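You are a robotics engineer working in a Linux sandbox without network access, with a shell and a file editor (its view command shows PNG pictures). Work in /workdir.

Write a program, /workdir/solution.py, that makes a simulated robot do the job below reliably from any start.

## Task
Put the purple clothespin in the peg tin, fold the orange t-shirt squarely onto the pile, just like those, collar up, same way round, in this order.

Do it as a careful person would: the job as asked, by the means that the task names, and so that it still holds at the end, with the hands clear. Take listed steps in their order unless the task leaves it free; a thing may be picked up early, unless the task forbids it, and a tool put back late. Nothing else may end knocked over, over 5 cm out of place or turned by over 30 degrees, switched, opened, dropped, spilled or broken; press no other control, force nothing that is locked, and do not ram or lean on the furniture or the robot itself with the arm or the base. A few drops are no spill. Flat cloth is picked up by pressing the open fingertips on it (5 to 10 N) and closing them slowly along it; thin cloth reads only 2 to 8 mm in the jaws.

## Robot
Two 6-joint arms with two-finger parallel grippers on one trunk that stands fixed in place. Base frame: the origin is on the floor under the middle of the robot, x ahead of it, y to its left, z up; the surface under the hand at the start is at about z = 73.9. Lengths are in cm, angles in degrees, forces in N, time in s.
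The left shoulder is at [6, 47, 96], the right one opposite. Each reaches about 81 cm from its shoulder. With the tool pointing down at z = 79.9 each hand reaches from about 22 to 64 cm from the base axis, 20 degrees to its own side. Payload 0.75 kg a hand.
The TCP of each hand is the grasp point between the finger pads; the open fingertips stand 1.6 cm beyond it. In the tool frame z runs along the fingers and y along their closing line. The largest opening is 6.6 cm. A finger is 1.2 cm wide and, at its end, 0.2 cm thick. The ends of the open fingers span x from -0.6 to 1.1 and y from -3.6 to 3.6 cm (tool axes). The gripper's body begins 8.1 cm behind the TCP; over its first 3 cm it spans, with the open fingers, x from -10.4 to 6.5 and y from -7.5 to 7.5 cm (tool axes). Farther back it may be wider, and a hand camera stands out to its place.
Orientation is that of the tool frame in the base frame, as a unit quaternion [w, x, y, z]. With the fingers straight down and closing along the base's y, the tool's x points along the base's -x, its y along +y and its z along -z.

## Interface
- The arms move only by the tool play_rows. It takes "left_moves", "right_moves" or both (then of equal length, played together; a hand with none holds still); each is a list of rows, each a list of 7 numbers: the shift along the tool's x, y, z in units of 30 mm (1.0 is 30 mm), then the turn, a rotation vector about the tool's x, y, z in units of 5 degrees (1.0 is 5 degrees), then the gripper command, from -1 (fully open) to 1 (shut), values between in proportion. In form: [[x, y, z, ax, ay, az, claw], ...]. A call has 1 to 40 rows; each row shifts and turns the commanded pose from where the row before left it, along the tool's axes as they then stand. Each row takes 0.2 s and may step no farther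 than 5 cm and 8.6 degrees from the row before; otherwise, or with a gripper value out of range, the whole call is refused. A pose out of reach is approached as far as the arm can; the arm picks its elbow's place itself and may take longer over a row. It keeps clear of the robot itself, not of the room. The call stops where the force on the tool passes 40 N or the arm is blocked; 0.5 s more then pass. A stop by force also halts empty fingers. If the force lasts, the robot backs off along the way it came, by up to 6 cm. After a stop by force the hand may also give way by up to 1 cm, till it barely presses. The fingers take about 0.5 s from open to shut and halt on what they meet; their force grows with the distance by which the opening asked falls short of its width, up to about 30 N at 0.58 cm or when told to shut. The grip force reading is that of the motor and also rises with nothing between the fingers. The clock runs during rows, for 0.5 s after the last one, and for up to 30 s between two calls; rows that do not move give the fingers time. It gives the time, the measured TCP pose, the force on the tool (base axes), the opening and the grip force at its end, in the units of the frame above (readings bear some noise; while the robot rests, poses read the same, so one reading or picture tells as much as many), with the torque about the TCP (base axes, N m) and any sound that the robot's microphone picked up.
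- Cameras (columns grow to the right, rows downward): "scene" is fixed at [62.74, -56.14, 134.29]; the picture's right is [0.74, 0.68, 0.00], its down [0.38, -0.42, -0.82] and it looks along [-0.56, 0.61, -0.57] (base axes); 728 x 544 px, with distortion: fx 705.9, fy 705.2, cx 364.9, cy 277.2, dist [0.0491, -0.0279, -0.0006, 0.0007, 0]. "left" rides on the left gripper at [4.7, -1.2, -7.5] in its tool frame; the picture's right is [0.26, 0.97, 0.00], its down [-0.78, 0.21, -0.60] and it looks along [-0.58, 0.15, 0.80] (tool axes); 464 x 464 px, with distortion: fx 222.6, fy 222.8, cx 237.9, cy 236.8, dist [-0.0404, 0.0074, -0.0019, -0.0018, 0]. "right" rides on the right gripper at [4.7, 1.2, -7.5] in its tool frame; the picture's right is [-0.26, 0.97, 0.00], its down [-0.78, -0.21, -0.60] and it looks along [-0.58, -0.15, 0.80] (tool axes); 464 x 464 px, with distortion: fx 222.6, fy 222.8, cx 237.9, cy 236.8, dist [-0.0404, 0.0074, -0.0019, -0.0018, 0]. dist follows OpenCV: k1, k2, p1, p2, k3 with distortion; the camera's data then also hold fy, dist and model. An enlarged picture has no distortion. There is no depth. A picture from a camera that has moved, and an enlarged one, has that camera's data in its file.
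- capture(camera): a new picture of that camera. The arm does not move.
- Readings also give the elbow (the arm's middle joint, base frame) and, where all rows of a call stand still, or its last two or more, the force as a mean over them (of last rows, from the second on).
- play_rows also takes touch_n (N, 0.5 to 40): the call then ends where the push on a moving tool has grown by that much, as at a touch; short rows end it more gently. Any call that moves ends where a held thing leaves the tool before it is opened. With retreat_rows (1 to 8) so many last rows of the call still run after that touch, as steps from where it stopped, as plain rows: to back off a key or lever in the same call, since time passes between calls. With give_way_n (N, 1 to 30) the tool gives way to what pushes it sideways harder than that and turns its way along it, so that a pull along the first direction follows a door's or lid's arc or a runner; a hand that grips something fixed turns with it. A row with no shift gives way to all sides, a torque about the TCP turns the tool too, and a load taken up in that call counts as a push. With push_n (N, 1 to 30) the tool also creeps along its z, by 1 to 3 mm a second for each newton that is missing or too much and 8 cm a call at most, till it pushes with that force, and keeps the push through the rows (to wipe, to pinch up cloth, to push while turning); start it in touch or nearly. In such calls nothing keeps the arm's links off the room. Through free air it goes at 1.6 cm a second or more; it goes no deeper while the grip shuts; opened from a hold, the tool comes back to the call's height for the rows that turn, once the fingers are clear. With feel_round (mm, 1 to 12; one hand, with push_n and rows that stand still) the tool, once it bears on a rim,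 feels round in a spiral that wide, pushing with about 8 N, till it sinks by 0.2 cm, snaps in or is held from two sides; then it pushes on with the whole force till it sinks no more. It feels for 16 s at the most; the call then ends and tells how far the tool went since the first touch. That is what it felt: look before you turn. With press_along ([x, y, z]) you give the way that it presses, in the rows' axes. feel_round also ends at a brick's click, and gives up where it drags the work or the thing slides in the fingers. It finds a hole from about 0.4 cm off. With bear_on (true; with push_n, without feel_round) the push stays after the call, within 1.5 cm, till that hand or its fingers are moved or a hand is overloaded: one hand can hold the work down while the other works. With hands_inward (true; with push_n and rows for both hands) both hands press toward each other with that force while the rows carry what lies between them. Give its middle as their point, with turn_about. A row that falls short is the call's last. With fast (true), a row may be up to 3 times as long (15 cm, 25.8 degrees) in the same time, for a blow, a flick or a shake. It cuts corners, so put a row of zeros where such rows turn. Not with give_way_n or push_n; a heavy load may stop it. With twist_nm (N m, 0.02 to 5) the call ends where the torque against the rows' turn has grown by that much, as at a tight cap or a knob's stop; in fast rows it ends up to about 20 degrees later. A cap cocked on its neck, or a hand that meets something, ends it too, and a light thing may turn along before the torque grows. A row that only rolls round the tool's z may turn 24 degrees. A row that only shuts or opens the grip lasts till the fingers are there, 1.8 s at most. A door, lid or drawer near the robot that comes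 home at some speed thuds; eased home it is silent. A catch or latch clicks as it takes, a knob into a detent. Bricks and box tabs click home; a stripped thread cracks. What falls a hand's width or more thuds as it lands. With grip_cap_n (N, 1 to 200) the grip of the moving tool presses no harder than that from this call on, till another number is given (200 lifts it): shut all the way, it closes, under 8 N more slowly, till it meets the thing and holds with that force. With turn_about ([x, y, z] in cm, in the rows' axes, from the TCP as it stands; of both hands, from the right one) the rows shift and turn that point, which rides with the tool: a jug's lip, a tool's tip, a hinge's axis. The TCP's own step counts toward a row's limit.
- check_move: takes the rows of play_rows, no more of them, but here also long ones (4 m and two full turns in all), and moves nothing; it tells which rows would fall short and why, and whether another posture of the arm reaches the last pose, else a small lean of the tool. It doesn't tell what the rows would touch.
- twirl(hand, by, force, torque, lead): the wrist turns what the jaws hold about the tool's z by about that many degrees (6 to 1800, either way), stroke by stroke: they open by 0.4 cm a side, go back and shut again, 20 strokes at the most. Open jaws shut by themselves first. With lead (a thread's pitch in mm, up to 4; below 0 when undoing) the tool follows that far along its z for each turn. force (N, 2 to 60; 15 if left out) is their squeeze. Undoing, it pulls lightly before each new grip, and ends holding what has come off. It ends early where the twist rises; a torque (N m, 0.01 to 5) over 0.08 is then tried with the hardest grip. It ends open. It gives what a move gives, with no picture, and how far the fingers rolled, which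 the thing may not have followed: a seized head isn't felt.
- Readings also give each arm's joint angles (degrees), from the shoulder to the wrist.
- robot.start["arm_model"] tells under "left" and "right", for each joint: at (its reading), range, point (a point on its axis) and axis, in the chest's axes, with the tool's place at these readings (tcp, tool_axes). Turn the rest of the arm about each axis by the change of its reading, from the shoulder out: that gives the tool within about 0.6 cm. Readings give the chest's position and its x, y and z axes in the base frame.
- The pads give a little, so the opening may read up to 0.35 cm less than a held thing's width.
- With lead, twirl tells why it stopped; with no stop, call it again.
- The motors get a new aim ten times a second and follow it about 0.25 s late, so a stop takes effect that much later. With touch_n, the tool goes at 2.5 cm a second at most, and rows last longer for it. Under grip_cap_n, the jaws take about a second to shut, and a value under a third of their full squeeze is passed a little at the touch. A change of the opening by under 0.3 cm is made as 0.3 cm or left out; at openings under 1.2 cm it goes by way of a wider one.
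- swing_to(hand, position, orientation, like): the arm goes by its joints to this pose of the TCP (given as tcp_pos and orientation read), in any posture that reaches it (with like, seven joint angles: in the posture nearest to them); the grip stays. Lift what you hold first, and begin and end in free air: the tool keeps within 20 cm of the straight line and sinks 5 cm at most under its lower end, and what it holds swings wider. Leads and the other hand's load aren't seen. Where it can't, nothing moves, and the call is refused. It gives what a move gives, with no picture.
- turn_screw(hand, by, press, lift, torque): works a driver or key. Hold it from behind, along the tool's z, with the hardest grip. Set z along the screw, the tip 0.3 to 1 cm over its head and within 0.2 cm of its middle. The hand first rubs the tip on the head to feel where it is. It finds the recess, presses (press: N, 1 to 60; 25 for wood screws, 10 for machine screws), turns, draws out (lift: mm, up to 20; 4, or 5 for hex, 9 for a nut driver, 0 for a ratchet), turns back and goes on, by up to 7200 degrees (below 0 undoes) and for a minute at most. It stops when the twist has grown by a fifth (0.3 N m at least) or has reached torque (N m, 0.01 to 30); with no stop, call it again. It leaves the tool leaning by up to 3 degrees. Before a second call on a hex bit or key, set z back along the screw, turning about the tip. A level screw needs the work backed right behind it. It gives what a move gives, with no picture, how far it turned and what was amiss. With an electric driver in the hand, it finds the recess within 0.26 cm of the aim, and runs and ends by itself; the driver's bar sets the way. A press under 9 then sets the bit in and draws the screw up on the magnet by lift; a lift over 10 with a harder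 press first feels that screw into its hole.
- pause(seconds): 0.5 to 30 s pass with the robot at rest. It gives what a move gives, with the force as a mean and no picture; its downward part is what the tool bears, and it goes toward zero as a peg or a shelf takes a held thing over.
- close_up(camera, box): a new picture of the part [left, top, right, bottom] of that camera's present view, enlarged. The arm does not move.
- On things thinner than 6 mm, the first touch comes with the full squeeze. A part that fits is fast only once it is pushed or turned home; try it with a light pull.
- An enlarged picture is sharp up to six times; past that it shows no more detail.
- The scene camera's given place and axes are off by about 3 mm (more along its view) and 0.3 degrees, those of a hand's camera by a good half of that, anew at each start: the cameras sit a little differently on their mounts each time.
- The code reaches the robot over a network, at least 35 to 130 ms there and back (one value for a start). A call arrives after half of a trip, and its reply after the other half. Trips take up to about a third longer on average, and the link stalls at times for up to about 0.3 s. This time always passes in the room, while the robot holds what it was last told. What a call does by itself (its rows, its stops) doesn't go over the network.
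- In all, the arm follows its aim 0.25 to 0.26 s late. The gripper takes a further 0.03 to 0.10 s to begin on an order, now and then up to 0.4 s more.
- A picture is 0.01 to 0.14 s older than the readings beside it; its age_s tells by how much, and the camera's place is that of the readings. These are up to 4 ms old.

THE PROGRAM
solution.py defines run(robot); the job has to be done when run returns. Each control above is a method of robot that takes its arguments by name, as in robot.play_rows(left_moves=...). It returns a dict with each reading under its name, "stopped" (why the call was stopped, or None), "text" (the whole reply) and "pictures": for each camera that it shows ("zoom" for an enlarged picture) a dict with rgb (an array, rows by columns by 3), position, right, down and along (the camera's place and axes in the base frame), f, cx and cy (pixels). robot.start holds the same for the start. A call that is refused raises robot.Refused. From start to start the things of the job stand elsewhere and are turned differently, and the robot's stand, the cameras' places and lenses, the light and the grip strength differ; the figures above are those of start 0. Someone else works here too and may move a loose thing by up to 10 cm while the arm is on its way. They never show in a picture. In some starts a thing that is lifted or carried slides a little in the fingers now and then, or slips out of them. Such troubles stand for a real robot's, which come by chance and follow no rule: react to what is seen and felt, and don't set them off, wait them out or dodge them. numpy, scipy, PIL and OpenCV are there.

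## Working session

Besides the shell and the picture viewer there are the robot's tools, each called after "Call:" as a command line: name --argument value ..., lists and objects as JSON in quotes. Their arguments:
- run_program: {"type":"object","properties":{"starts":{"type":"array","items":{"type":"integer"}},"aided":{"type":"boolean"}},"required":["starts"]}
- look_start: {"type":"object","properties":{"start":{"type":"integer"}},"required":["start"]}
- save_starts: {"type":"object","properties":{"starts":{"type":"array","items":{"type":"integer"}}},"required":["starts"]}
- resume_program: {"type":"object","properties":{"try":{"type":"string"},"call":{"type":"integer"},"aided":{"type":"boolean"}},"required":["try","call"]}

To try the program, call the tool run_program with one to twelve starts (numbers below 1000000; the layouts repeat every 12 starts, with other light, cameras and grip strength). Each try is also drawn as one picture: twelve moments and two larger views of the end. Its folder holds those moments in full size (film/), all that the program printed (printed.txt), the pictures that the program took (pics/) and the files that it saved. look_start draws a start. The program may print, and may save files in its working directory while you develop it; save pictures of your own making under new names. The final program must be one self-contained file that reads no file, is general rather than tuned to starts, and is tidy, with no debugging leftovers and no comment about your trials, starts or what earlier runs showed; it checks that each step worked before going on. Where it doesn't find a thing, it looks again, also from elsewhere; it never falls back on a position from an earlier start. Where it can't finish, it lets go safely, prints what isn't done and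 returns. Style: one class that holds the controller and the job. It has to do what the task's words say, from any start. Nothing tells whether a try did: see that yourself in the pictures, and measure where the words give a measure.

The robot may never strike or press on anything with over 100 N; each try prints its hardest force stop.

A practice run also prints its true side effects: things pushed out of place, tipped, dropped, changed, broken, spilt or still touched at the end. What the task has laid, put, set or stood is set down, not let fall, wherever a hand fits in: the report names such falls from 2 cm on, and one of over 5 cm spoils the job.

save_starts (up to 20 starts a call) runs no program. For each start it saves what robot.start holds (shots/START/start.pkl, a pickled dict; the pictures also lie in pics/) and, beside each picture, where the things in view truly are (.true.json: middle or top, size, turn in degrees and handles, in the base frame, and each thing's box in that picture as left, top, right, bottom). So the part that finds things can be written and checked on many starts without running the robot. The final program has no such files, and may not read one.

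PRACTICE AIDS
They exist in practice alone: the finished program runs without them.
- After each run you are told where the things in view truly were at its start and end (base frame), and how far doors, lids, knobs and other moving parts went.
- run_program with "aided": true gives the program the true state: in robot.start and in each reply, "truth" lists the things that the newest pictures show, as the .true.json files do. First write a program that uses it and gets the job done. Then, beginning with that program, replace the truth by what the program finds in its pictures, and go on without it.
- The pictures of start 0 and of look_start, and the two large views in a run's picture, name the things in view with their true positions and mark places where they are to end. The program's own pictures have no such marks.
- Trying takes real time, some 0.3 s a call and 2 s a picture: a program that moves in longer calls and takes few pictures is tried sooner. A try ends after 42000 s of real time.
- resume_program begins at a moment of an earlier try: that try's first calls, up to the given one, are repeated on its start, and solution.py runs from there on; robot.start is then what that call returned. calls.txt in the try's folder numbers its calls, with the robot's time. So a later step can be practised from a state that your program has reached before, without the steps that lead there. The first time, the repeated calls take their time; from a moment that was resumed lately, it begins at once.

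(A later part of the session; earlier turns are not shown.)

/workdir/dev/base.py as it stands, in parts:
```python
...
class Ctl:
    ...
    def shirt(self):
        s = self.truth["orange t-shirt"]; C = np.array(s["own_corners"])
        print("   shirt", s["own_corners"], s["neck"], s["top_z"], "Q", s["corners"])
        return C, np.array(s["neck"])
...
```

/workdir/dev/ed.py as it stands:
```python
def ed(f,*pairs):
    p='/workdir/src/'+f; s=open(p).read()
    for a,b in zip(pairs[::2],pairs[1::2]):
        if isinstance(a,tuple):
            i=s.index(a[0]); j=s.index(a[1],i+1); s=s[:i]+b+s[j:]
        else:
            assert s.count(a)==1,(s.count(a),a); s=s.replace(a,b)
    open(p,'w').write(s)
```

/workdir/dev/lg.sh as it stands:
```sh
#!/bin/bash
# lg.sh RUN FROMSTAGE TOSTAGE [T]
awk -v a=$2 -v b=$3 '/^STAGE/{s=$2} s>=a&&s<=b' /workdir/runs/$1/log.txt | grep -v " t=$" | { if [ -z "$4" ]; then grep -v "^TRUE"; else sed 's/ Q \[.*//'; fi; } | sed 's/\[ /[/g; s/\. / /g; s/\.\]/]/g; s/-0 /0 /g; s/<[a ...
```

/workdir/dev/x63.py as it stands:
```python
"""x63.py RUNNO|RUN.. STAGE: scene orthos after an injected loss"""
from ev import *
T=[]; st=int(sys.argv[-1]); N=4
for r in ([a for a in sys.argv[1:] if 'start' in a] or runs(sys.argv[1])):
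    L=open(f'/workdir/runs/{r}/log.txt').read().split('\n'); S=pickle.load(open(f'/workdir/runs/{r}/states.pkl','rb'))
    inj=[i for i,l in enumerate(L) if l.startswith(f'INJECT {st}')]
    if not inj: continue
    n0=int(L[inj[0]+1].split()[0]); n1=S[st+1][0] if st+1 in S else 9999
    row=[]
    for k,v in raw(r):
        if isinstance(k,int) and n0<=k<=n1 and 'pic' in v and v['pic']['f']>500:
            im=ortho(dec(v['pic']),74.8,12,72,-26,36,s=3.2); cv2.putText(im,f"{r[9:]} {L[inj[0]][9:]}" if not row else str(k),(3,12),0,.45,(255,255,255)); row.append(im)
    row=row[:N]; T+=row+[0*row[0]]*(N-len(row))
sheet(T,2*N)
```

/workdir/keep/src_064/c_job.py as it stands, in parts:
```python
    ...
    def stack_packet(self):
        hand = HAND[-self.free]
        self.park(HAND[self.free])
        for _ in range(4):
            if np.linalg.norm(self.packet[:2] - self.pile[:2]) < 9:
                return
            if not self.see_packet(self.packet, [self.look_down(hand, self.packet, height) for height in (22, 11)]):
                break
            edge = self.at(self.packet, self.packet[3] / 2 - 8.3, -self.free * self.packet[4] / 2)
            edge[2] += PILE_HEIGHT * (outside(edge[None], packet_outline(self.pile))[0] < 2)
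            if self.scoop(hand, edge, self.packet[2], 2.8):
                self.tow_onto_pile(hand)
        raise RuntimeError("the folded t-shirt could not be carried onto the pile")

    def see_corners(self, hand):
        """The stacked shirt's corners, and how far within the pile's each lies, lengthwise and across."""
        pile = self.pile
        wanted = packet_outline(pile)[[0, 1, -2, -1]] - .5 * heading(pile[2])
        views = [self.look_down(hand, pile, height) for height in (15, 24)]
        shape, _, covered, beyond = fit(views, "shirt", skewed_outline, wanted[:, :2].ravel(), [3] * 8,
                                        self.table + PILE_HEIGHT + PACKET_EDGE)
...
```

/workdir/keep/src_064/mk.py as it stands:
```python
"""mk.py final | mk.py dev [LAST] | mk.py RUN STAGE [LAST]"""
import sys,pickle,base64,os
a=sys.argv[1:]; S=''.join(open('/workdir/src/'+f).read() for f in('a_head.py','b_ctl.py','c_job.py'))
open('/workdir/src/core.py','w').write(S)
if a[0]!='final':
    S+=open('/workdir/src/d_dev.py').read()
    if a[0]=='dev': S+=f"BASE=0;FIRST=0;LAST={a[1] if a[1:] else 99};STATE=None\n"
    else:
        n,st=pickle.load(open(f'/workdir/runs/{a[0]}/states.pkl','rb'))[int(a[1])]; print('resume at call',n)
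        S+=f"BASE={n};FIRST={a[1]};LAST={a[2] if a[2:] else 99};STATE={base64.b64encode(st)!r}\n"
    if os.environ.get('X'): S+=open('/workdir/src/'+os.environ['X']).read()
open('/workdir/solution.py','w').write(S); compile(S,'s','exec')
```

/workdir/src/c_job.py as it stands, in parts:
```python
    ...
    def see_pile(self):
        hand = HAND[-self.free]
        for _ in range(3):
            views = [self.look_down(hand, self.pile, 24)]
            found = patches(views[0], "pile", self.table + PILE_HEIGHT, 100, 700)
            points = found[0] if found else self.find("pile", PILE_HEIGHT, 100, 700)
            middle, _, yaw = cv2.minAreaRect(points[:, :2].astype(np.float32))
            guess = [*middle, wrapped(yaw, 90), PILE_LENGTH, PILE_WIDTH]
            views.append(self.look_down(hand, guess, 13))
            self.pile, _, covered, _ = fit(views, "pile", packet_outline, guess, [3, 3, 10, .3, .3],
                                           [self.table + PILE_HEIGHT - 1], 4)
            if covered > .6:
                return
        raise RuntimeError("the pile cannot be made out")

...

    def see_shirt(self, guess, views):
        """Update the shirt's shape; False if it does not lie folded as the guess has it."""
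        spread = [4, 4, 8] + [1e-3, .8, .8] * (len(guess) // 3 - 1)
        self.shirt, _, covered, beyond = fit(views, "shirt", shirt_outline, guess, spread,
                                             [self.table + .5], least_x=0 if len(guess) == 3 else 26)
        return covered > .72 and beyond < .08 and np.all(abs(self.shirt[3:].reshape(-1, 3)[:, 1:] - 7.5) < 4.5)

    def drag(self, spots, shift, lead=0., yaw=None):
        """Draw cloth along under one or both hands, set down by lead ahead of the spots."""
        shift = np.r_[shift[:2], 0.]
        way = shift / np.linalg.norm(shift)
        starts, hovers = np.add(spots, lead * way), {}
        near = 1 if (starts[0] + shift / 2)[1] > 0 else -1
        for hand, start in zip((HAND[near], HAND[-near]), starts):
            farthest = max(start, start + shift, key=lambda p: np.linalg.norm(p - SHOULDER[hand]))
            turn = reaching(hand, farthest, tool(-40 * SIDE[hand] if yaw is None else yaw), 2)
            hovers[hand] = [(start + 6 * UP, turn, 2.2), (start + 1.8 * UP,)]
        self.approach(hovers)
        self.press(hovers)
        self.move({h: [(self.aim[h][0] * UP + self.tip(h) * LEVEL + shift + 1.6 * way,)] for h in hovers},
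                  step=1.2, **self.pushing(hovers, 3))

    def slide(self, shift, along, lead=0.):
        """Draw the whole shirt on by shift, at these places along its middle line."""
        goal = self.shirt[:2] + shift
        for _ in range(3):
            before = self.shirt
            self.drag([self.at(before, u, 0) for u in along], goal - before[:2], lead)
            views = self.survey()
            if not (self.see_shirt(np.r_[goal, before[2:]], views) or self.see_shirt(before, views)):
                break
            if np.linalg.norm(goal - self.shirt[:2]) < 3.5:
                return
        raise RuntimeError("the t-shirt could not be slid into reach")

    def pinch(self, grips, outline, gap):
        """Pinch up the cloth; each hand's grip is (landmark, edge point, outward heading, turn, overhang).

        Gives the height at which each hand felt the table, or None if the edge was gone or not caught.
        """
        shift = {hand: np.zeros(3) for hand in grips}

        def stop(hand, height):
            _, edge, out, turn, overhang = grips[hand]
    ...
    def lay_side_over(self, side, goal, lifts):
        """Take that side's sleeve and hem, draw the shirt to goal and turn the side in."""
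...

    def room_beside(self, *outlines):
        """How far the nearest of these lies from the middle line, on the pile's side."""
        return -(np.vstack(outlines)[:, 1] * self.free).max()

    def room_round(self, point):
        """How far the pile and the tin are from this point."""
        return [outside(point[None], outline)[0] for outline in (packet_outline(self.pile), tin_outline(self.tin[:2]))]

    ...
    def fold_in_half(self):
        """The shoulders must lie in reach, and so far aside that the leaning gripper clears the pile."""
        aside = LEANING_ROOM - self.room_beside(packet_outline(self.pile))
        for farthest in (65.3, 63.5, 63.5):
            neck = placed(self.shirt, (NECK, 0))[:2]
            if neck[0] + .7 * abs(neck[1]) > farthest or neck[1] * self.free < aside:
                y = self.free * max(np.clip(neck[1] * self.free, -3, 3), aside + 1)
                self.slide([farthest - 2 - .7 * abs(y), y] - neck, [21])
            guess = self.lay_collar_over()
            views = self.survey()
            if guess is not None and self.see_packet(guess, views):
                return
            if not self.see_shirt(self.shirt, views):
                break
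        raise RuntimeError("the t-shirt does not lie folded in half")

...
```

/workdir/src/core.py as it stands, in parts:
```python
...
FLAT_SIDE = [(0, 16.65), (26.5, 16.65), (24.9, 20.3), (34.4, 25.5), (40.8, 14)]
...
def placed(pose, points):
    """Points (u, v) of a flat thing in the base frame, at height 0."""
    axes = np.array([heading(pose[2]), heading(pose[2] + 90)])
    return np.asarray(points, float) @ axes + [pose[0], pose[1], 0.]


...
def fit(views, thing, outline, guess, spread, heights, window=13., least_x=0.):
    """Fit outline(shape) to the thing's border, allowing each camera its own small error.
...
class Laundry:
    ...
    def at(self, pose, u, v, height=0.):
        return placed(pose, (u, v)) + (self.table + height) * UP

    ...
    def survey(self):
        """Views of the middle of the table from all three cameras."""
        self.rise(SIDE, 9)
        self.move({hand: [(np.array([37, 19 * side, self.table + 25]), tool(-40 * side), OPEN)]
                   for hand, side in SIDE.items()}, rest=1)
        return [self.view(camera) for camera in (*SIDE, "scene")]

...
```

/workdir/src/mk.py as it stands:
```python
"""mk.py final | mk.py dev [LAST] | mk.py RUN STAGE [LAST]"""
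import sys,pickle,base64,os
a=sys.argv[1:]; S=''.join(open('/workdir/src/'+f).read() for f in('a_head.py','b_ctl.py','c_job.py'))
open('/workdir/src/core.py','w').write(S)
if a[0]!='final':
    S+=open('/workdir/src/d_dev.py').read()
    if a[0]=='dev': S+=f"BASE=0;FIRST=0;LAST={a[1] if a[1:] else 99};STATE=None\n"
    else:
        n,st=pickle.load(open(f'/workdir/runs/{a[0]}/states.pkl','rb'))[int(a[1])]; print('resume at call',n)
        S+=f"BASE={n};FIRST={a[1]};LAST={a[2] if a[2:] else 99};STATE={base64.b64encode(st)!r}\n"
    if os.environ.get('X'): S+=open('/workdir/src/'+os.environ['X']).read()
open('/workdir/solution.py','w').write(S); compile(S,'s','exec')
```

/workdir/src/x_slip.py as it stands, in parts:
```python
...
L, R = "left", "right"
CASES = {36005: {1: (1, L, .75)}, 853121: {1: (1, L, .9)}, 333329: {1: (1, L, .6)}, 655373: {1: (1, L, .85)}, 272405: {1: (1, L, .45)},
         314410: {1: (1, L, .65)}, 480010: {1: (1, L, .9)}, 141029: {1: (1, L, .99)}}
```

```bash
cd /workdir/dev && python3 x63.py 068 1; for r in 36005 333329 141029 853121 655373; do echo == $r; ./lg.sh 068_start$r 1 1 | awk '/INJECT/{p=1} p' | grep -E "INJECT|FIT|drag|NOMATCH" | cut -c1-150; done
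```

```text
== 36005
INJECT 1 1 left 0.75
FIT shirt [24.1 -4.5 4 -1 14.2 16.7] cov 0.84 out 0.11 guess [25 -7.6 0 ]
FIT shirt [24.6 -5.4 5 ] cov 0.70 out 0.04 guess [24.5 9.7 6.6]
FIT shirt [24.5 -5.1 4.9] cov 0.82 out 0.09 guess [25 -7.6 0 ]
== 333329
INJECT 1 1 left 0.6
FIT shirt [28.3 -3.5 0.7 -1 14.9 16.5] cov 0.88 out 0.09 guess [25 -7.6 0 ]
FIT shirt [28.3 -3.5 0.4] cov 0.67 out 0.02 guess [24.2 10.1 6.7]
FIT shirt [28.3 -2.9 0.4] cov 0.84 out 0.10 guess [25 -7.6 0 ]
== 141029
INJECT 1 1 left 0.99
FIT shirt [27.2 -11.8 2.5 -1 12.3 14.2] cov 0.75 out 0.07 guess [25 -7.4 0 ]
FIT shirt [27.4 -16 33.1] cov 0.35 out 0.01 guess [24.1 9.9 7.5]
FIT shirt [26.6 -9.9 2.4] cov 0.89 out 0.05 guess [25 -7.4 0 ]
109 drag t=125.8 | l [47.3 22.4 74.2] d=[-0.2 -2.3 0.6] l=12 F=[2 -4 6] g=2.15/0
FIT shirt [22.4 9.6 -4.1] cov 0.62 out 0.04 guess [25.3 9.9 2.4]
FIT shirt [22.7 11.3 -5.6] cov 0.42 out 0.07 guess [26.6 -9.9 2.4]
== 853121
INJECT 1 1 left 0.9
FIT shirt [27.7 -8.7 2.6 -1 12 14.4] cov 0.79 out 0.05 guess [25 -7.4 0 ]
FIT shirt [27.7 -8.4 2.5] cov 0.62 out 0.02 guess [24.1 9.6 8.8]
FIT shirt [27.3 -7.1 2.4] cov 0.78 out 0.01 guess [25 -7.4 0 ]
154 drag t=175.3 | l [47.1 22.2 73.4] d=[0.1 -2.2 0.6] l=7 F=[3 -3 6] g=2.17/0
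FIT shirt [24.3 6.6 4.3] cov 0.92 out 0.00 guess [25.3 9.9 2.4]
164 drag t=187.1 | l [52.3 22 73.4] d=[-0.2 -2.5 0.5] l=3 F=[3 -3 7] g=2.13/0
FIT shirt [25.2 7.9 5.3] cov 0.96 out 0.00 guess [25.3 9.9 4.3]
FIT shirt [24.4 -9 4.7 -1 7.6 9.3] cov 0.98 out 0.00 guess [25 -7.4 0 ]
== 655373
INJECT 1 1 left 0.85
FIT shirt [24 -4.7 2.3 -1 12.8 16.7] cov 0.82 out 0.10 guess [25 -7.5 0 ]
FIT shirt [24.9 -5.3 3.9] cov 0.63 out 0.03 guess [24.4 9.8 6.8]
FIT shirt [24.8 -5 3.6] cov 0.75 out 0.07 guess [25 -7.5 0 ]
107 drag t=126.7 | l [47.9 23.2 74.5] d=[-0.1 -2.1 0.6] l=3 F=[2 -4 6] g=2.13/0
FIT shirt [25 8.5 4.5] cov 1.00 out 0.00 guess [24.8 9.9 3.6]
FIT shirt [22.9 -10 7.6 -1 6.1 9.6] cov 0.97 out 0.00 guess [25 -7.5 0 ]
```

View /workdir/pics/a.png

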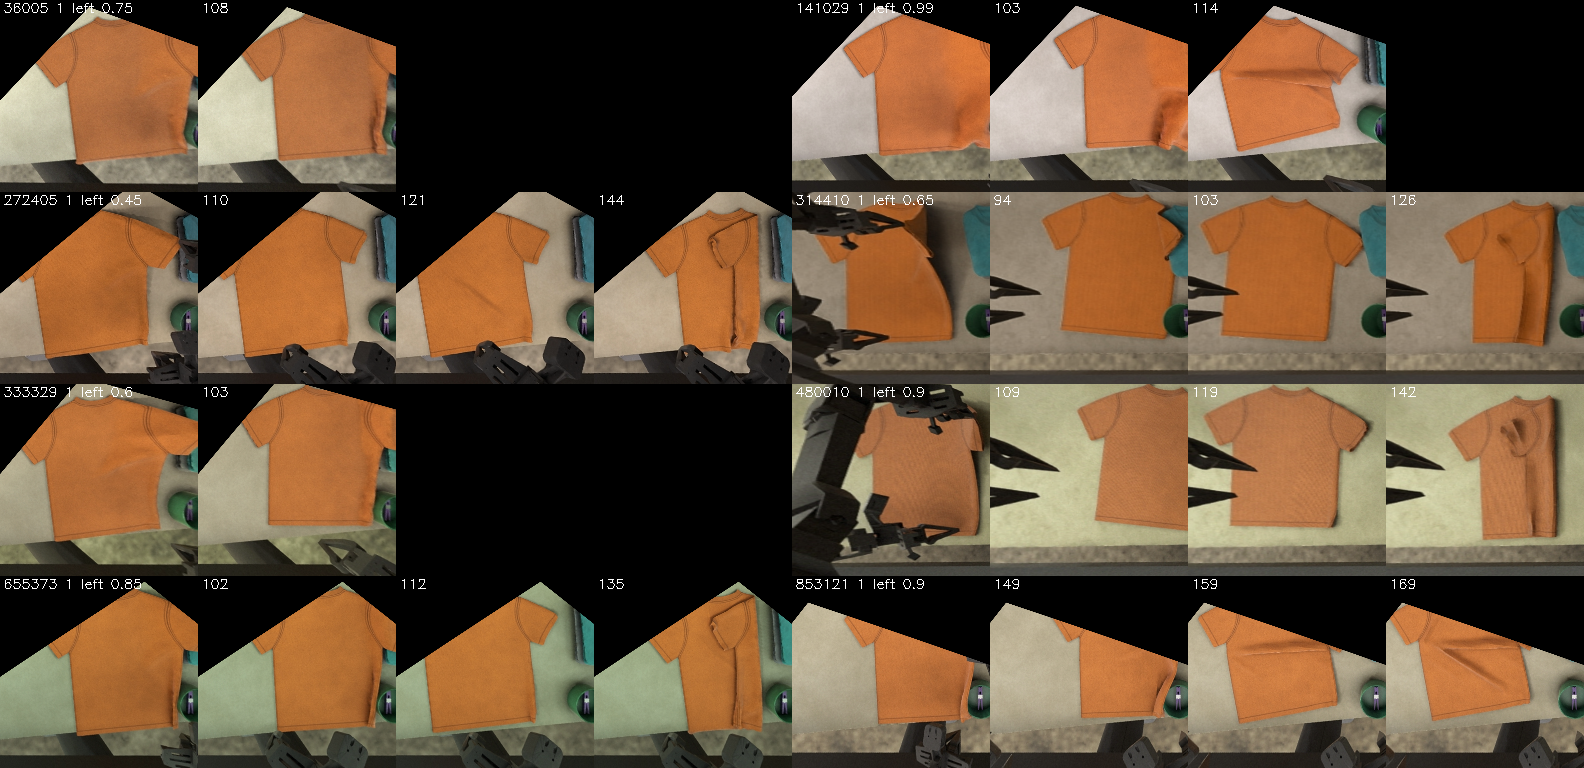

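```bash
cd /workdir/dev && python3 - <<'E'
from ed import ed
ed('c_job.py',('    def see_shirt(self','    def drag(self'),'''    def see_shirt(self, views, *guesses):
        """Update the shirt's shape from the guess that fits best.

        Gives whether it lies roughly so, and whether it lies neatly so.
        """
        folds = len(guesses[0]) // 3 - 1
        fits = [fit(views, "shirt", shirt_outline, guess, [4, 4, 8] + [1e-3, .8, .8] * folds,
                    [self.table + .5], least_x=26 if folds else 0) for guess in guesses]
        self.shirt, _, covered, beyond = max(fits, key=lambda result: result[2])
        folded_in = np.all(abs(self.shirt[3:].reshape(-1, 3)[:, 1:] - 7.5) < 4.5)
        return covered > .55 and beyond < .2, covered > .72 and beyond < .08 and folded_in

    def find_shirt_again(self, views, *guesses):
        if not self.see_shirt(views, *guesses)[0]:
            raise RuntimeError("the t-shirt lies crumpled")

''',('    def slide(self','    def pinch(self'),'''    def slide(self, shift, spots, lead=0.):
        """Draw the whole shirt on by shift, at these spots (u, v)."""
        goal = self.shirt[:2] + shift
        for _ in range(3):
            before = self.shirt
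            self.drag([self.at(before, *spot) for spot in spots], goal - before[:2], lead)
            self.find_shirt_again(self.survey(), np.r_[goal, before[2:]], before)
            if np.linalg.norm(goal - self.shirt[:2]) < 3.5:
                return
        raise RuntimeError("the t-shirt could not be slid into reach")

''',('        for _ in range(3):\n            flat = len','    def room_beside'),'''        for _ in range(4):
            flat = len(self.shirt) == 3
            corner, cuff = placed(self.shirt, np.multiply([FLAT_SIDE[0], FLAT_SIDE[3]], (1, side)))
            shift = [np.clip(corner[0], 24, 26), side * (6.7 if flat else 9.2)] - corner[:2]
            if shift[1] * side < -3 and (not flat or self.room_round(cuff)[0] < 0):
                self.slide(shift, [(32, -side * (15 if flat else 5.5)), (8, -side * 4.5)])
            elif flat and np.linalg.norm(shift) > 2:
                self.slide(shift, [(23.3, 0)], 13)
            before = self.shirt
            self.lay_side_over(side, goal, lifts)
            views = self.survey()
            if self.see_shirt(views, np.r_[goal, before[3:], side, 8.3, 9.3])[1]:
                return
            self.find_shirt_again(views, before, np.r_[goal, before[3:]])
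        raise RuntimeError("a side of the t-shirt does not lie folded in")

''','y] - neck, [21])','y] - neck, [(21, 0)])','''            if not self.see_shirt(self.shirt, views):
                break
''','''            self.find_shirt_again(views, self.shirt)
''')
# tidier: one method that fits, two that judge
ed('c_job.py',('    def see_shirt(self','    def drag(self'),'''    def fit_shirt(self, views, guess):
        folds = len(guess) // 3 - 1
        return fit(views, "shirt", shirt_outline, guess, [4, 4, 8] + [1e-3, .8, .8] * folds,
                   [self.table + .5], least_x=26 if folds else 0)

    def see_shirt(self, views, *guesses):
        """Update the shirt's shape from the guess that fits best; a rough fit will do."""
        self.shirt, _, covered, beyond = max((self.fit_shirt(views, g) for g in guesses), key=lambda found: found[2])
        if covered < .55 or beyond > .2:
            raise RuntimeError("the t-shirt lies crumpled")

    def see_folds(self, views, guess):
        """Update the shirt's shape; False if it does not lie neatly folded as the guess has it."""
        self.shirt, _, covered, beyond = self.fit_shirt(views, guess)
        return covered > .72 and beyond < .08 and np.all(abs(self.shirt[3:].reshape(-1, 3)[:, 1:] - 7.5) < 4.5)

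''','self.find_shirt_again(self.survey()','self.see_shirt(self.survey()','self.see_shirt(views, np.r_[goal, before[3:], side, 8.3, 9.3])[1]','self.see_folds(views, np.r_[goal, before[3:], side, 8.3, 9.3])',
'self.find_shirt_again(views, before','self.see_shirt(views, before','self.find_shirt_again(views, self.shirt)','self.see_shirt(views, self.shirt)')
s=open('../src/x_slip.py').read(); s=s[:s.index('CASES = {3')]
s+='''CASES = {36005: {1: (1, L, .75)}, 853121: {1: (1, L, .9)}, 333329: {1: (1, L, .6)}, 141029: {1: (1, L, .99)}, 655373: {1: (1, R, .9)}, 314410: {1: (1, L, .85), 2: (1, R, .95)},
         868806: {5: (1, R, .3)}, 249607: {5: (1, R, .6)}, 577208: {5: (1, R, .8)}, 751204: {5: (1, R, .7)}}
'''
open('../src/x_slip.py','w').write(s)
E
cd ..; cat src/x_dry.py; X=x_dry.py python3 src/mk.py dev && python3 dev/fake.py 7 | tail -3; X=x_slip.py python3 src/mk.py dev; grep -n "see_shirt\|see_folds" src/c_job.py
```

```text
Dev.holds = lambda s, *h, **k: True
_sp = Laundry.see_pile
def see_pile(s): s.pile = np.array([48.7, -42.5, -3, 21.4, 18.9])
Dev.see_pile = see_pile
def see_flat(s): s.survey(); s.shirt = np.array([19.9, .7, -1.]); s.squint = {h: np.zeros(3) for h in SIDE}
Dev.see_flat_shirt = see_flat
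def see_shirt(s, guess, views=None): s.shirt = np.array(guess, float); views or s.survey(); return True
Dev.see_shirt = see_shirt
def see_packet(s, guess, views=None, h=0): s.packet = np.array(guess, float) + [0, 0, 8 * (h > 0), 0, 0]; return True
Dev.see_packet = see_packet
def peg(s): s.tin = np.array([25, -35., 0])
Dev.put_peg_away = peg
landmark_shift = lambda *a: (np.zeros(3), True)
    ~~~~~~~~~~~~~~^^^^^^^^^^^^^^^^^^^^^^^^^^^^^^^^^^^^^^^^^^^^^^^^
TypeError: see_shirt() takes from 2 to 3 positional arguments but 4 were given

39:    def see_shirt(self, views, *guesses):
45:    def see_folds(self, views, guess):
71:            self.see_shirt(self.survey(), np.r_[goal, before[2:]], before)
189:            if self.see_folds(views, np.r_[goal, before[3:], side, 8.3, 9.3]):
191:            self.see_shirt(views, before, np.r_[goal, before[3:]])
279:            self.see_shirt(views, self.shirt)
```

```bash
cd /workdir/dev && python3 - <<'E'
from ed import ed
ed('x_dry.py',('def see_shirt','def see_packet'),'Dev.fit_shirt = lambda s, views, guess: (np.array(guess, float), None, 1., 0.)\n')
E
cd ..; X=x_dry.py python3 src/mk.py dev && python3 dev/fake.py 7 | tail -3; X=x_slip.py python3 src/mk.py dev
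```

```text
Stopped because the t-shirt does not lie folded on the pile. Not done: making it smooth and square there
```

Call:
run_program --starts '[36005,853121,333329,141029,655373,314410,868806,249607,577208,751204]' --aided true

```text
start 36005: the program ran to its end; ended at 335 s after 253 calls; force stops 0; side effects: none; picture: runs/069_start36005/film.png
truly, at the start (base frame, cm): purple clothespin middle [26.3, 36.7, 75.4], turned -52.0 degrees; peg tin top [33.4, -22.3, 75.3], turned -174.0 degrees; orange t-shirt middle [49.7, 8.4, 75.1], its own corners (two of the hem, then the upper outer ends) [[28.3, -10.5, 75.1], [25.0, 22.7, 75.1], [58.6, 34.7, 75.2], [63.6, -15.6, 75.2]], the middle of its top edge [69.8, 10.4, 75.1], 100% lying open; peg tin middle [33.4, -22.3, 76.9], turned -84.0 degrees; clothespin jaw middle [25.7, 36.2, 75.4], turned to -0.0 degrees (shut 0.0, open 14.0); folded child t-shirt middle [56.6, -28.0, 78.0], turned -86.0 degrees; folded child t-shirt middle [56.4, -27.9, 75.9], turned -89.0 degrees
truly, at the end (base frame, cm): purple clothespin middle [33.2, -22.1, 75.8], turned 0.0 degrees; orange t-shirt middle [56.4, -28.2, 80.3], its own corners (two of the hem, then the upper outer ends) [[62.7, -27.2, 79.9], [63.2, -29.9, 80.0], [60.8, -23.9, 79.9], [63.6, -32.0, 80.9]], the middle of its top edge [67.4, -27.5, 79.3], 28% lying open; folded child t-shirt middle [56.6, -28.0, 78.0], turned -86.0 degrees; folded child t-shirt middle [56.4, -27.9, 75.9], turned -89.0 degrees; peg tin middle [33.4, -22.3, 76.9], turned -84.0 degrees; clothespin jaw middle [33.3, -22.9, 75.8], turned to -0.0 degrees (shut 0.0, open 14.0); rag carton middle [76.1, -58.5, 80.9], turned -79.0 degrees
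truly, parts that move: clothespin jaw turns from 0 (shut) to 14 (open) degrees: -0 at the start, -0 to -0 on the way, -0 at the end

start 853121: the program ran to its end; ended at 334 s after 252 calls; force stops 0; side effects: none; picture: runs/069_start853121/film.png
truly, at the start (base frame, cm): purple clothespin middle [26.3, 36.7, 73.8], turned -52.0 degrees; peg tin top [33.4, -22.3, 73.7], turned -174.0 degrees; orange t-shirt middle [49.7, 8.4, 73.5], its own corners (two of the hem, then the upper outer ends) [[28.3, -10.5, 73.5], [25.0, 22.7, 73.5], [58.6, 34.6, 73.6], [63.6, -15.6, 73.6]], the middle of its top edge [69.8, 10.4, 73.5], 100% lying open; peg tin middle [33.4, -22.3, 75.3], turned -84.0 degrees; clothespin jaw middle [25.8, 36.1, 73.8], turned to -0.0 degrees (shut 0.0, open 14.0); folded child t-shirt middle [56.6, -28.0, 76.4], turned -86.0 degrees; folded child t-shirt middle [56.4, -27.9, 74.3], turned -89.0 degrees
truly, at the end (base frame, cm): purple clothespin middle [33.2, -22.1, 74.2], turned 0.0 degrees; peg tin top [33.4, -22.3, 73.7], turned -174.0 degrees; orange t-shirt middle [56.3, -29.4, 78.6], its own corners (two of the hem, then the upper outer ends) [[62.8, -27.4, 78.3], [63.1, -31.5, 78.4], [59.9, -24.3, 78.3], [62.8, -32.9, 79.1]], the middle of its top edge [68.1, -27.7, 76.8], 29% lying open; folded child t-shirt middle [56.2, -28.8, 76.4], turned -83.0 degrees; folded child t-shirt middle [56.1, -28.2, 74.3], turned -87.0 degrees; peg tin middle [33.4, -22.3, 75.3], turned -84.0 degrees; clothespin jaw middle [33.3, -22.9, 74.2], turned to -0.0 degrees (shut 0.0, open 14.0); rag carton middle [76.1, -58.6, 79.3], turned -79.0 degrees
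truly, parts that move: clothespin jaw turns from 0 (shut) to 14 (open) degrees: -0 at the start, -0 to 1.2 on the way, -0 at the end

start 333329: the program ran to its end; ended at 308 s after 228 calls; force stops 0; side effects: none; picture: runs/069_start333329/film.png
truly, at the start (base frame, cm): purple clothespin middle [26.3, 36.7, 74.1], turned -52.0 degrees; peg tin top [33.4, -22.3, 74.1], turned -174.0 degrees; orange t-shirt middle [49.7, 8.4, 73.9], its own corners (two of the hem, then the upper outer ends) [[28.3, -10.5, 73.8], [25.0, 22.7, 73.8], [58.6, 34.6, 73.9], [63.6, -15.6, 73.9]], the middle of its top edge [69.8, 10.4, 73.8], 100% lying open; peg tin middle [33.4, -22.3, 75.6], turned -84.0 degrees; clothespin jaw middle [25.8, 36.1, 74.1], turned to -0.0 degrees (shut 0.0, open 14.0); folded child t-shirt middle [56.6, -28.0, 76.7], turned -86.0 degrees; folded child t-shirt middle [56.4, -27.9, 74.6], turned -89.0 degrees
truly, at the end (base frame, cm): purple clothespin middle [33.5, -22.1, 74.5], turned 0.0 degrees; orange t-shirt middle [56.7, -28.5, 79.0], its own corners (two of the hem, then the upper outer ends) [[63.0, -25.1, 78.8], [63.5, -31.5, 79.0], [60.2, -24.3, 78.7], [63.2, -31.8, 79.7]], the middle of its top edge [67.7, -27.9, 78.0], 28% lying open; folded child t-shirt middle [56.5, -28.3, 76.7], turned -86.0 degrees; folded child t-shirt middle [56.4, -28.1, 74.6], turned -89.0 degrees; peg tin middle [33.4, -22.3, 75.6], turned -84.0 degrees; clothespin jaw middle [33.6, -22.9, 74.5], turned to -0.0 degrees (shut 0.0, open 14.0); rag carton middle [76.1, -58.6, 79.6], turned -79.0 degrees
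truly, parts that move: clothespin jaw turns from 0 (shut) to 14 (open) degrees: -0 at the start, -0 to -0 on the way, -0 at the end

start 141029: the program ran to its end; ended at 327 s after 251 calls; force stops 0; side effects: none; picture: runs/069_start141029/film.png
truly, at the start (base frame, cm): purple clothespin middle [26.3, 36.7, 74.4], turned -52.0 degrees; peg tin top [33.4, -22.3, 74.4], turned -174.0 degrees; orange t-shirt middle [49.7, 8.4, 74.2], its own corners (two of the hem, then the upper outer ends) [[28.3, -10.5, 74.1], [25.0, 22.7, 74.1], [58.6, 34.6, 74.2], [63.6, -15.6, 74.2]], the middle of its top edge [69.8, 10.4, 74.1], 100% lying open; peg tin middle [33.4, -22.3, 75.9], turned -84.0 degrees; clothespin jaw middle [25.8, 36.1, 74.4], turned to -0.0 degrees (shut 0.0, open 14.0); folded child t-shirt middle [56.6, -28.0, 77.0], turned -86.0 degrees; folded child t-shirt middle [56.4, -27.9, 74.9], turned -89.0 degrees; mending carton middle [63.7, 68.8, 79.9], turned -90.0 degrees
truly, at the end (base frame, cm): purple clothespin middle [33.1, -22.0, 74.8], turned 0.0 degrees; orange t-shirt middle [56.9, -27.8, 79.3], its own corners (two of the hem, then the upper outer ends) [[62.9, -26.6, 78.9], [63.1, -30.8, 79.0], [60.8, -24.1, 79.0], [62.2, -32.9, 79.6]], the middle of its top edge [68.6, -27.2, 76.6], 29% lying open; folded child t-shirt middle [56.6, -28.0, 77.0], turned -86.0 degrees; folded child t-shirt middle [56.4, -27.9, 74.9], turned -89.0 degrees; peg tin middle [33.4, -22.3, 75.9], turned -84.0 degrees; clothespin jaw middle [33.2, -22.8, 74.8], turned to -0.0 degrees (shut 0.0, open 14.0); rag carton middle [76.1, -58.6, 79.9], turned -79.0 degrees
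truly, parts that move: clothespin jaw turns from 0 (shut) to 14 (open) degrees: -0 at the start, -0 to 1.2 on the way, -0 at the end

start 655373: the program ran to its end; ended at 332 s after 246 calls; force stops 0; side effects: none; picture: runs/069_start655373/film.png
truly, at the start (base frame, cm): purple clothespin middle [26.3, 36.7, 74.9], turned -52.0 degrees; peg tin top [33.4, -22.3, 74.8], turned -174.0 degrees; orange t-shirt middle [49.7, 8.4, 74.6], its own corners (two of the hem, then the upper outer ends) [[28.3, -10.5, 74.6], [25.0, 22.7, 74.6], [58.6, 34.6, 74.7], [63.6, -15.6, 74.7]], the middle of its top edge [69.8, 10.4, 74.6], 100% lying open; clothespin jaw middle [25.8, 36.1, 74.9], turned to -0.0 degrees (shut 0.0, open 14.0); peg tin middle [33.4, -22.3, 76.4], turned -84.0 degrees
truly, at the end (base frame, cm): purple clothespin middle [33.3, -22.1, 75.3], turned 0.0 degrees; peg tin top [33.4, -22.3, 74.8], turned -174.0 degrees; orange t-shirt middle [56.3, -28.1, 79.8], its own corners (two of the hem, then the upper outer ends) [[62.1, -28.1, 79.3], [63.3, -29.6, 79.5], [60.5, -23.0, 79.5], [63.3, -32.7, 80.8]], the middle of its top edge [67.3, -27.8, 78.8], 27% lying open; folded child t-shirt middle [56.6, -28.0, 77.5], turned -86.0 degrees; folded child t-shirt middle [56.4, -27.9, 75.4], turned -89.0 degrees; peg tin middle [33.4, -22.3, 76.4], turned -84.0 degrees; clothespin jaw middle [33.4, -22.9, 75.3], turned to -0.0 degrees (shut 0.0, open 14.0); rag carton middle [76.1, -58.6, 80.4], turned -79.0 degrees
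truly, parts that move: clothespin jaw turns from 0 (shut) to 14 (open) degrees: -0 at the start, -0 to 0.3 on the way, -0 at the end

start 314410: the program ran to its end; ended at 320 s after 243 calls; force stops 0; side effects: none; picture: runs/069_start314410/film.png
truly, at the start (base frame, cm): purple clothespin middle [29.4, 30.2, 75.4], turned 17.0 degrees; peg tin top [32.8, -28.8, 75.3], turned -163.0 degrees; orange t-shirt middle [49.9, 10.9, 75.1], its own corners (two of the hem, then the upper outer ends) [[26.8, -5.9, 75.1], [26.6, 27.4, 75.1], [61.1, 36.2, 75.2], [61.5, -14.3, 75.2]], the middle of its top edge [70.1, 11.0, 75.0], 100% lying open; clothespin jaw middle [29.7, 29.5, 75.4], turned to -0.0 degrees (shut 0.0, open 14.0); peg tin middle [32.8, -28.8, 76.9], turned -73.0 degrees; folded child t-shirt middle [57.8, -32.6, 78.0], turned -80.0 degrees; folded child t-shirt middle [57.7, -31.7, 75.9], turned -83.0 degrees
truly, at the end (base frame, cm): purple clothespin middle [32.2, -27.8, 75.8], turned 9.0 degrees; peg tin top [32.8, -28.8, 75.3], turned -163.0 degrees; orange t-shirt middle [57.6, -33.1, 80.3], its own corners (two of the hem, then the upper outer ends) [[63.6, -29.8, 79.7], [63.8, -34.7, 80.1], [61.7, -28.9, 80.1], [65.0, -36.1, 81.2]], the middle of its top edge [67.5, -31.9, 79.2], 27% lying open; folded child t-shirt middle [57.8, -32.6, 78.0], turned -80.0 degrees; folded child t-shirt middle [57.7, -31.7, 75.9], turned -83.0 degrees; peg tin middle [32.8, -28.8, 76.9], turned -73.0 degrees; clothespin jaw middle [32.4, -28.6, 75.8], turned to -0.0 degrees (shut 0.0, open 14.0); rag carton middle [68.8, -60.0, 80.9], turned -84.0 degrees
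truly, parts that move: clothespin jaw turns from 0 (shut) to 14 (open) degrees: -0 at the start, -0 to -0 on the way, -0 at the end

start 868806: the program ran to its end; ended at 298 s after 226 calls; force stops 0; side effects: none; picture: runs/069_start868806/film.png
truly, at the start (base frame, cm): purple clothespin middle [44.2, 34.0, 74.7], turned -143.0 degrees; peg tin top [24.6, -33.2, 74.6], turned 168.0 degrees; orange t-shirt middle [45.9, 3.0, 74.4], its own corners (two of the hem, then the upper outer ends) [[23.6, -14.9, 74.4], [21.8, 18.4, 74.4], [56.0, 28.8, 74.5], [58.7, -21.6, 74.5]], the middle of its top edge [66.1, 4.1, 74.4], 100% lying open; clothespin jaw middle [43.6, 34.6, 74.7], turned to -0.0 degrees (shut 0.0, open 14.0); peg tin middle [24.6, -33.2, 76.2], turned -102.0 degrees; folded child t-shirt middle [53.0, -40.2, 77.3], turned -66.0 degrees; folded child t-shirt middle [52.7, -40.0, 75.2], turned -68.0 degrees
truly, at the end (base frame, cm): purple clothespin middle [24.4, -33.0, 75.1], turned -176.0 degrees; peg tin top [24.6, -33.2, 74.6], turned 168.0 degrees; orange t-shirt middle [53.9, -40.2, 79.6], its own corners (two of the hem, then the upper outer ends) [[59.0, -34.9, 79.4], [60.0, -38.5, 79.1], [55.0, -35.3, 79.2], [61.6, -43.5, 80.9]], the middle of its top edge [63.8, -34.8, 76.7], 28% lying open; folded child t-shirt middle [53.0, -40.2, 77.3], turned -66.0 degrees; folded child t-shirt middle [52.7, -40.0, 75.2], turned -68.0 degrees; rag carton middle [62.4, -66.3, 80.2], turned -84.0 degrees; peg tin middle [24.6, -33.2, 76.2], turned -102.0 degrees; clothespin jaw middle [24.2, -32.2, 75.1], turned to -0.0 degrees (shut 0.0, open 14.0); mending carton middle [61.0, 61.7, 80.2], turned -94.0 degrees
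truly, parts that move: clothespin jaw turns from 0 (shut) to 14 (open) degrees: -0 at the start, -0 to -0 on the way, -0 at the end

start 249607: the program ran to its end; ended at 306 s after 241 calls; force stops 0; side effects: none; picture: runs/069_start249607/film.png
truly, at the start (base frame, cm): purple clothespin middle [34.4, 32.3, 75.0], turned 114.0 degrees; peg tin top [26.0, -37.4, 75.0], turned 167.0 degrees; orange t-shirt middle [43.0, 0.4, 74.8], its own corners (two of the hem, then the upper outer ends) [[19.7, -16.0, 74.7], [20.1, 17.3, 74.8], [54.8, 25.5, 74.8], [54.2, -25.0, 74.9]], the middle of its top edge [63.3, 0.2, 74.7], 100% lying open; clothespin jaw middle [35.1, 32.8, 75.0], turned to -0.0 degrees (shut 0.0, open 14.0); peg tin middle [26.0, -37.4, 76.6], turned -103.0 degrees; folded child t-shirt middle [48.7, -42.5, 77.7], turned -93.0 degrees; folded child t-shirt middle [48.5, -42.4, 75.6], turned -95.0 degrees
truly, at the end (base frame, cm): purple clothespin middle [25.6, -37.3, 75.4], turned -174.0 degrees; peg tin top [26.0, -37.4, 75.0], turned 167.0 degrees; orange t-shirt middle [49.3, -42.9, 79.9], its own corners (two of the hem, then the upper outer ends) [[57.1, -41.6, 80.2], [56.1, -45.3, 79.5], [54.2, -39.2, 79.7], [54.5, -48.3, 80.6]], the middle of its top edge [60.5, -42.1, 77.9], 28% lying open; folded child t-shirt middle [48.7, -42.5, 77.7], turned -93.0 degrees; folded child t-shirt middle [48.5, -42.4, 75.6], turned -95.0 degrees; peg tin middle [26.0, -37.4, 76.6], turned -103.0 degrees; clothespin jaw middle [25.5, -36.5, 75.4], turned to -0.0 degrees (shut 0.0, open 14.0); rag carton middle [63.3, -71.3, 80.6], turned -85.0 degrees; mending carton middle [63.0, 56.7, 80.6], turned -95.0 degrees
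truly, parts that move: clothespin jaw turns from 0 (shut) to 14 (open) degrees: -0 at the start, -0 to -0 on the way, -0 at the end

start 577208: the program ran to its end; ended at 299 s after 223 calls; force stops 0; side effects: none; picture: runs/069_start577208/film.png
truly, at the start (base frame, cm): purple clothespin middle [28.4, 46.8, 74.3], turned -62.0 degrees; peg tin top [30.3, -25.0, 74.3], turned 168.0 degrees; orange t-shirt middle [50.4, 11.2, 74.1], its own corners (two of the hem, then the upper outer ends) [[29.0, -7.8, 74.0], [25.6, 25.4, 74.1], [59.2, 37.5, 74.1], [64.4, -12.8, 74.2]], the middle of its top edge [70.5, 13.3, 74.0], 100% lying open; clothespin jaw middle [27.7, 46.4, 74.3], turned to -0.0 degrees (shut 0.0, open 14.0); peg tin middle [30.3, -25.0, 75.9], turned -102.0 degrees
truly, at the end (base frame, cm): purple clothespin middle [30.1, -24.3, 74.7], turned 1.0 degrees; peg tin top [30.3, -25.0, 74.3], turned 168.0 degrees; orange t-shirt middle [66.8, -29.4, 78.0], its own corners (two of the hem, then the upper outer ends) [[69.4, -26.3, 75.2], [69.8, -28.1, 75.1], [66.0, -27.3, 75.4], [69.9, -30.5, 77.1]], the middle of its top edge [71.5, -28.9, 74.0], 18% lying open; folded child t-shirt middle [55.1, -36.7, 77.0], turned -98.0 degrees; folded child t-shirt middle [54.9, -36.9, 74.8], turned -100.0 degrees; peg tin middle [30.3, -25.0, 75.9], turned -102.0 degrees; clothespin jaw middle [30.2, -25.1, 74.7], turned to -0.0 degrees (shut 0.0, open 14.0); rag carton middle [66.7, -62.3, 79.8], turned -84.0 degrees; mending carton middle [64.0, 65.7, 79.8], turned -94.0 degrees
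truly, parts that move: clothespin jaw turns from 0 (shut) to 14 (open) degrees: -0 at the start, -0 to -0 on the way, -0 at the end
Stopped because the t-shirt does not lie folded on the pile. Not done: making it smooth and square there

start 751204: the program ran to its end; ended at 305 s after 240 calls; force stops 0; side effects: none; picture: runs/069_start751204/film.png
truly, at the start (base frame, cm): purple clothespin middle [37.2, 35.0, 74.1], turned -107.0 degrees; peg tin top [27.3, -31.2, 74.0], turned -174.0 degrees; orange t-shirt middle [44.5, -4.2, 73.8], its own corners (two of the hem, then the upper outer ends) [[21.8, -21.6, 73.8], [20.8, 11.7, 73.8], [55.1, 21.4, 73.9], [56.7, -29.0, 73.9]], the middle of its top edge [64.7, -3.5, 73.8], 100% lying open; peg tin middle [27.3, -31.2, 75.6], turned -84.0 degrees; clothespin jaw middle [36.4, 35.2, 74.1], turned to -0.0 degrees (shut 0.0, open 14.0); folded child t-shirt middle [49.1, -44.4, 76.7], turned -74.0 degrees; folded child t-shirt middle [48.9, -43.5, 74.6], turned -77.0 degrees
truly, at the end (base frame, cm): purple clothespin middle [27.2, -31.1, 74.5], turned -4.0 degrees; peg tin top [27.3, -31.2, 74.0], turned -174.0 degrees; orange t-shirt middle [50.0, -44.1, 79.0], its own corners (two of the hem, then the upper outer ends) [[57.0, -38.8, 78.6], [57.6, -46.6, 78.7], [51.6, -42.0, 78.2], [55.5, -46.4, 80.5]], the middle of its top edge [60.9, -43.4, 79.0], 26% lying open; folded child t-shirt middle [48.0, -46.4, 76.7], turned -94.0 degrees; folded child t-shirt middle [47.6, -45.8, 74.6], turned -94.0 degrees; rag carton middle [66.6, -72.2, 79.6], turned -83.0 degrees; clothespin jaw middle [27.3, -31.9, 74.5], turned to -0.0 degrees (shut 0.0, open 14.0); peg tin middle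 [27.3, -31.2, 75.6], turned -84.0 degrees; mending carton middle [62.5, 55.8, 79.6], turned -93.0 degrees
truly, parts that move: clothespin jaw turns from 0 (shut) to 14 (open) degrees: -0 at the start, -0 to 0.4 on the way, -0 at the end
Stopped because the folded t-shirt could not be carried onto the pile. Not done: laying it on the pile; making it smooth and square there
```

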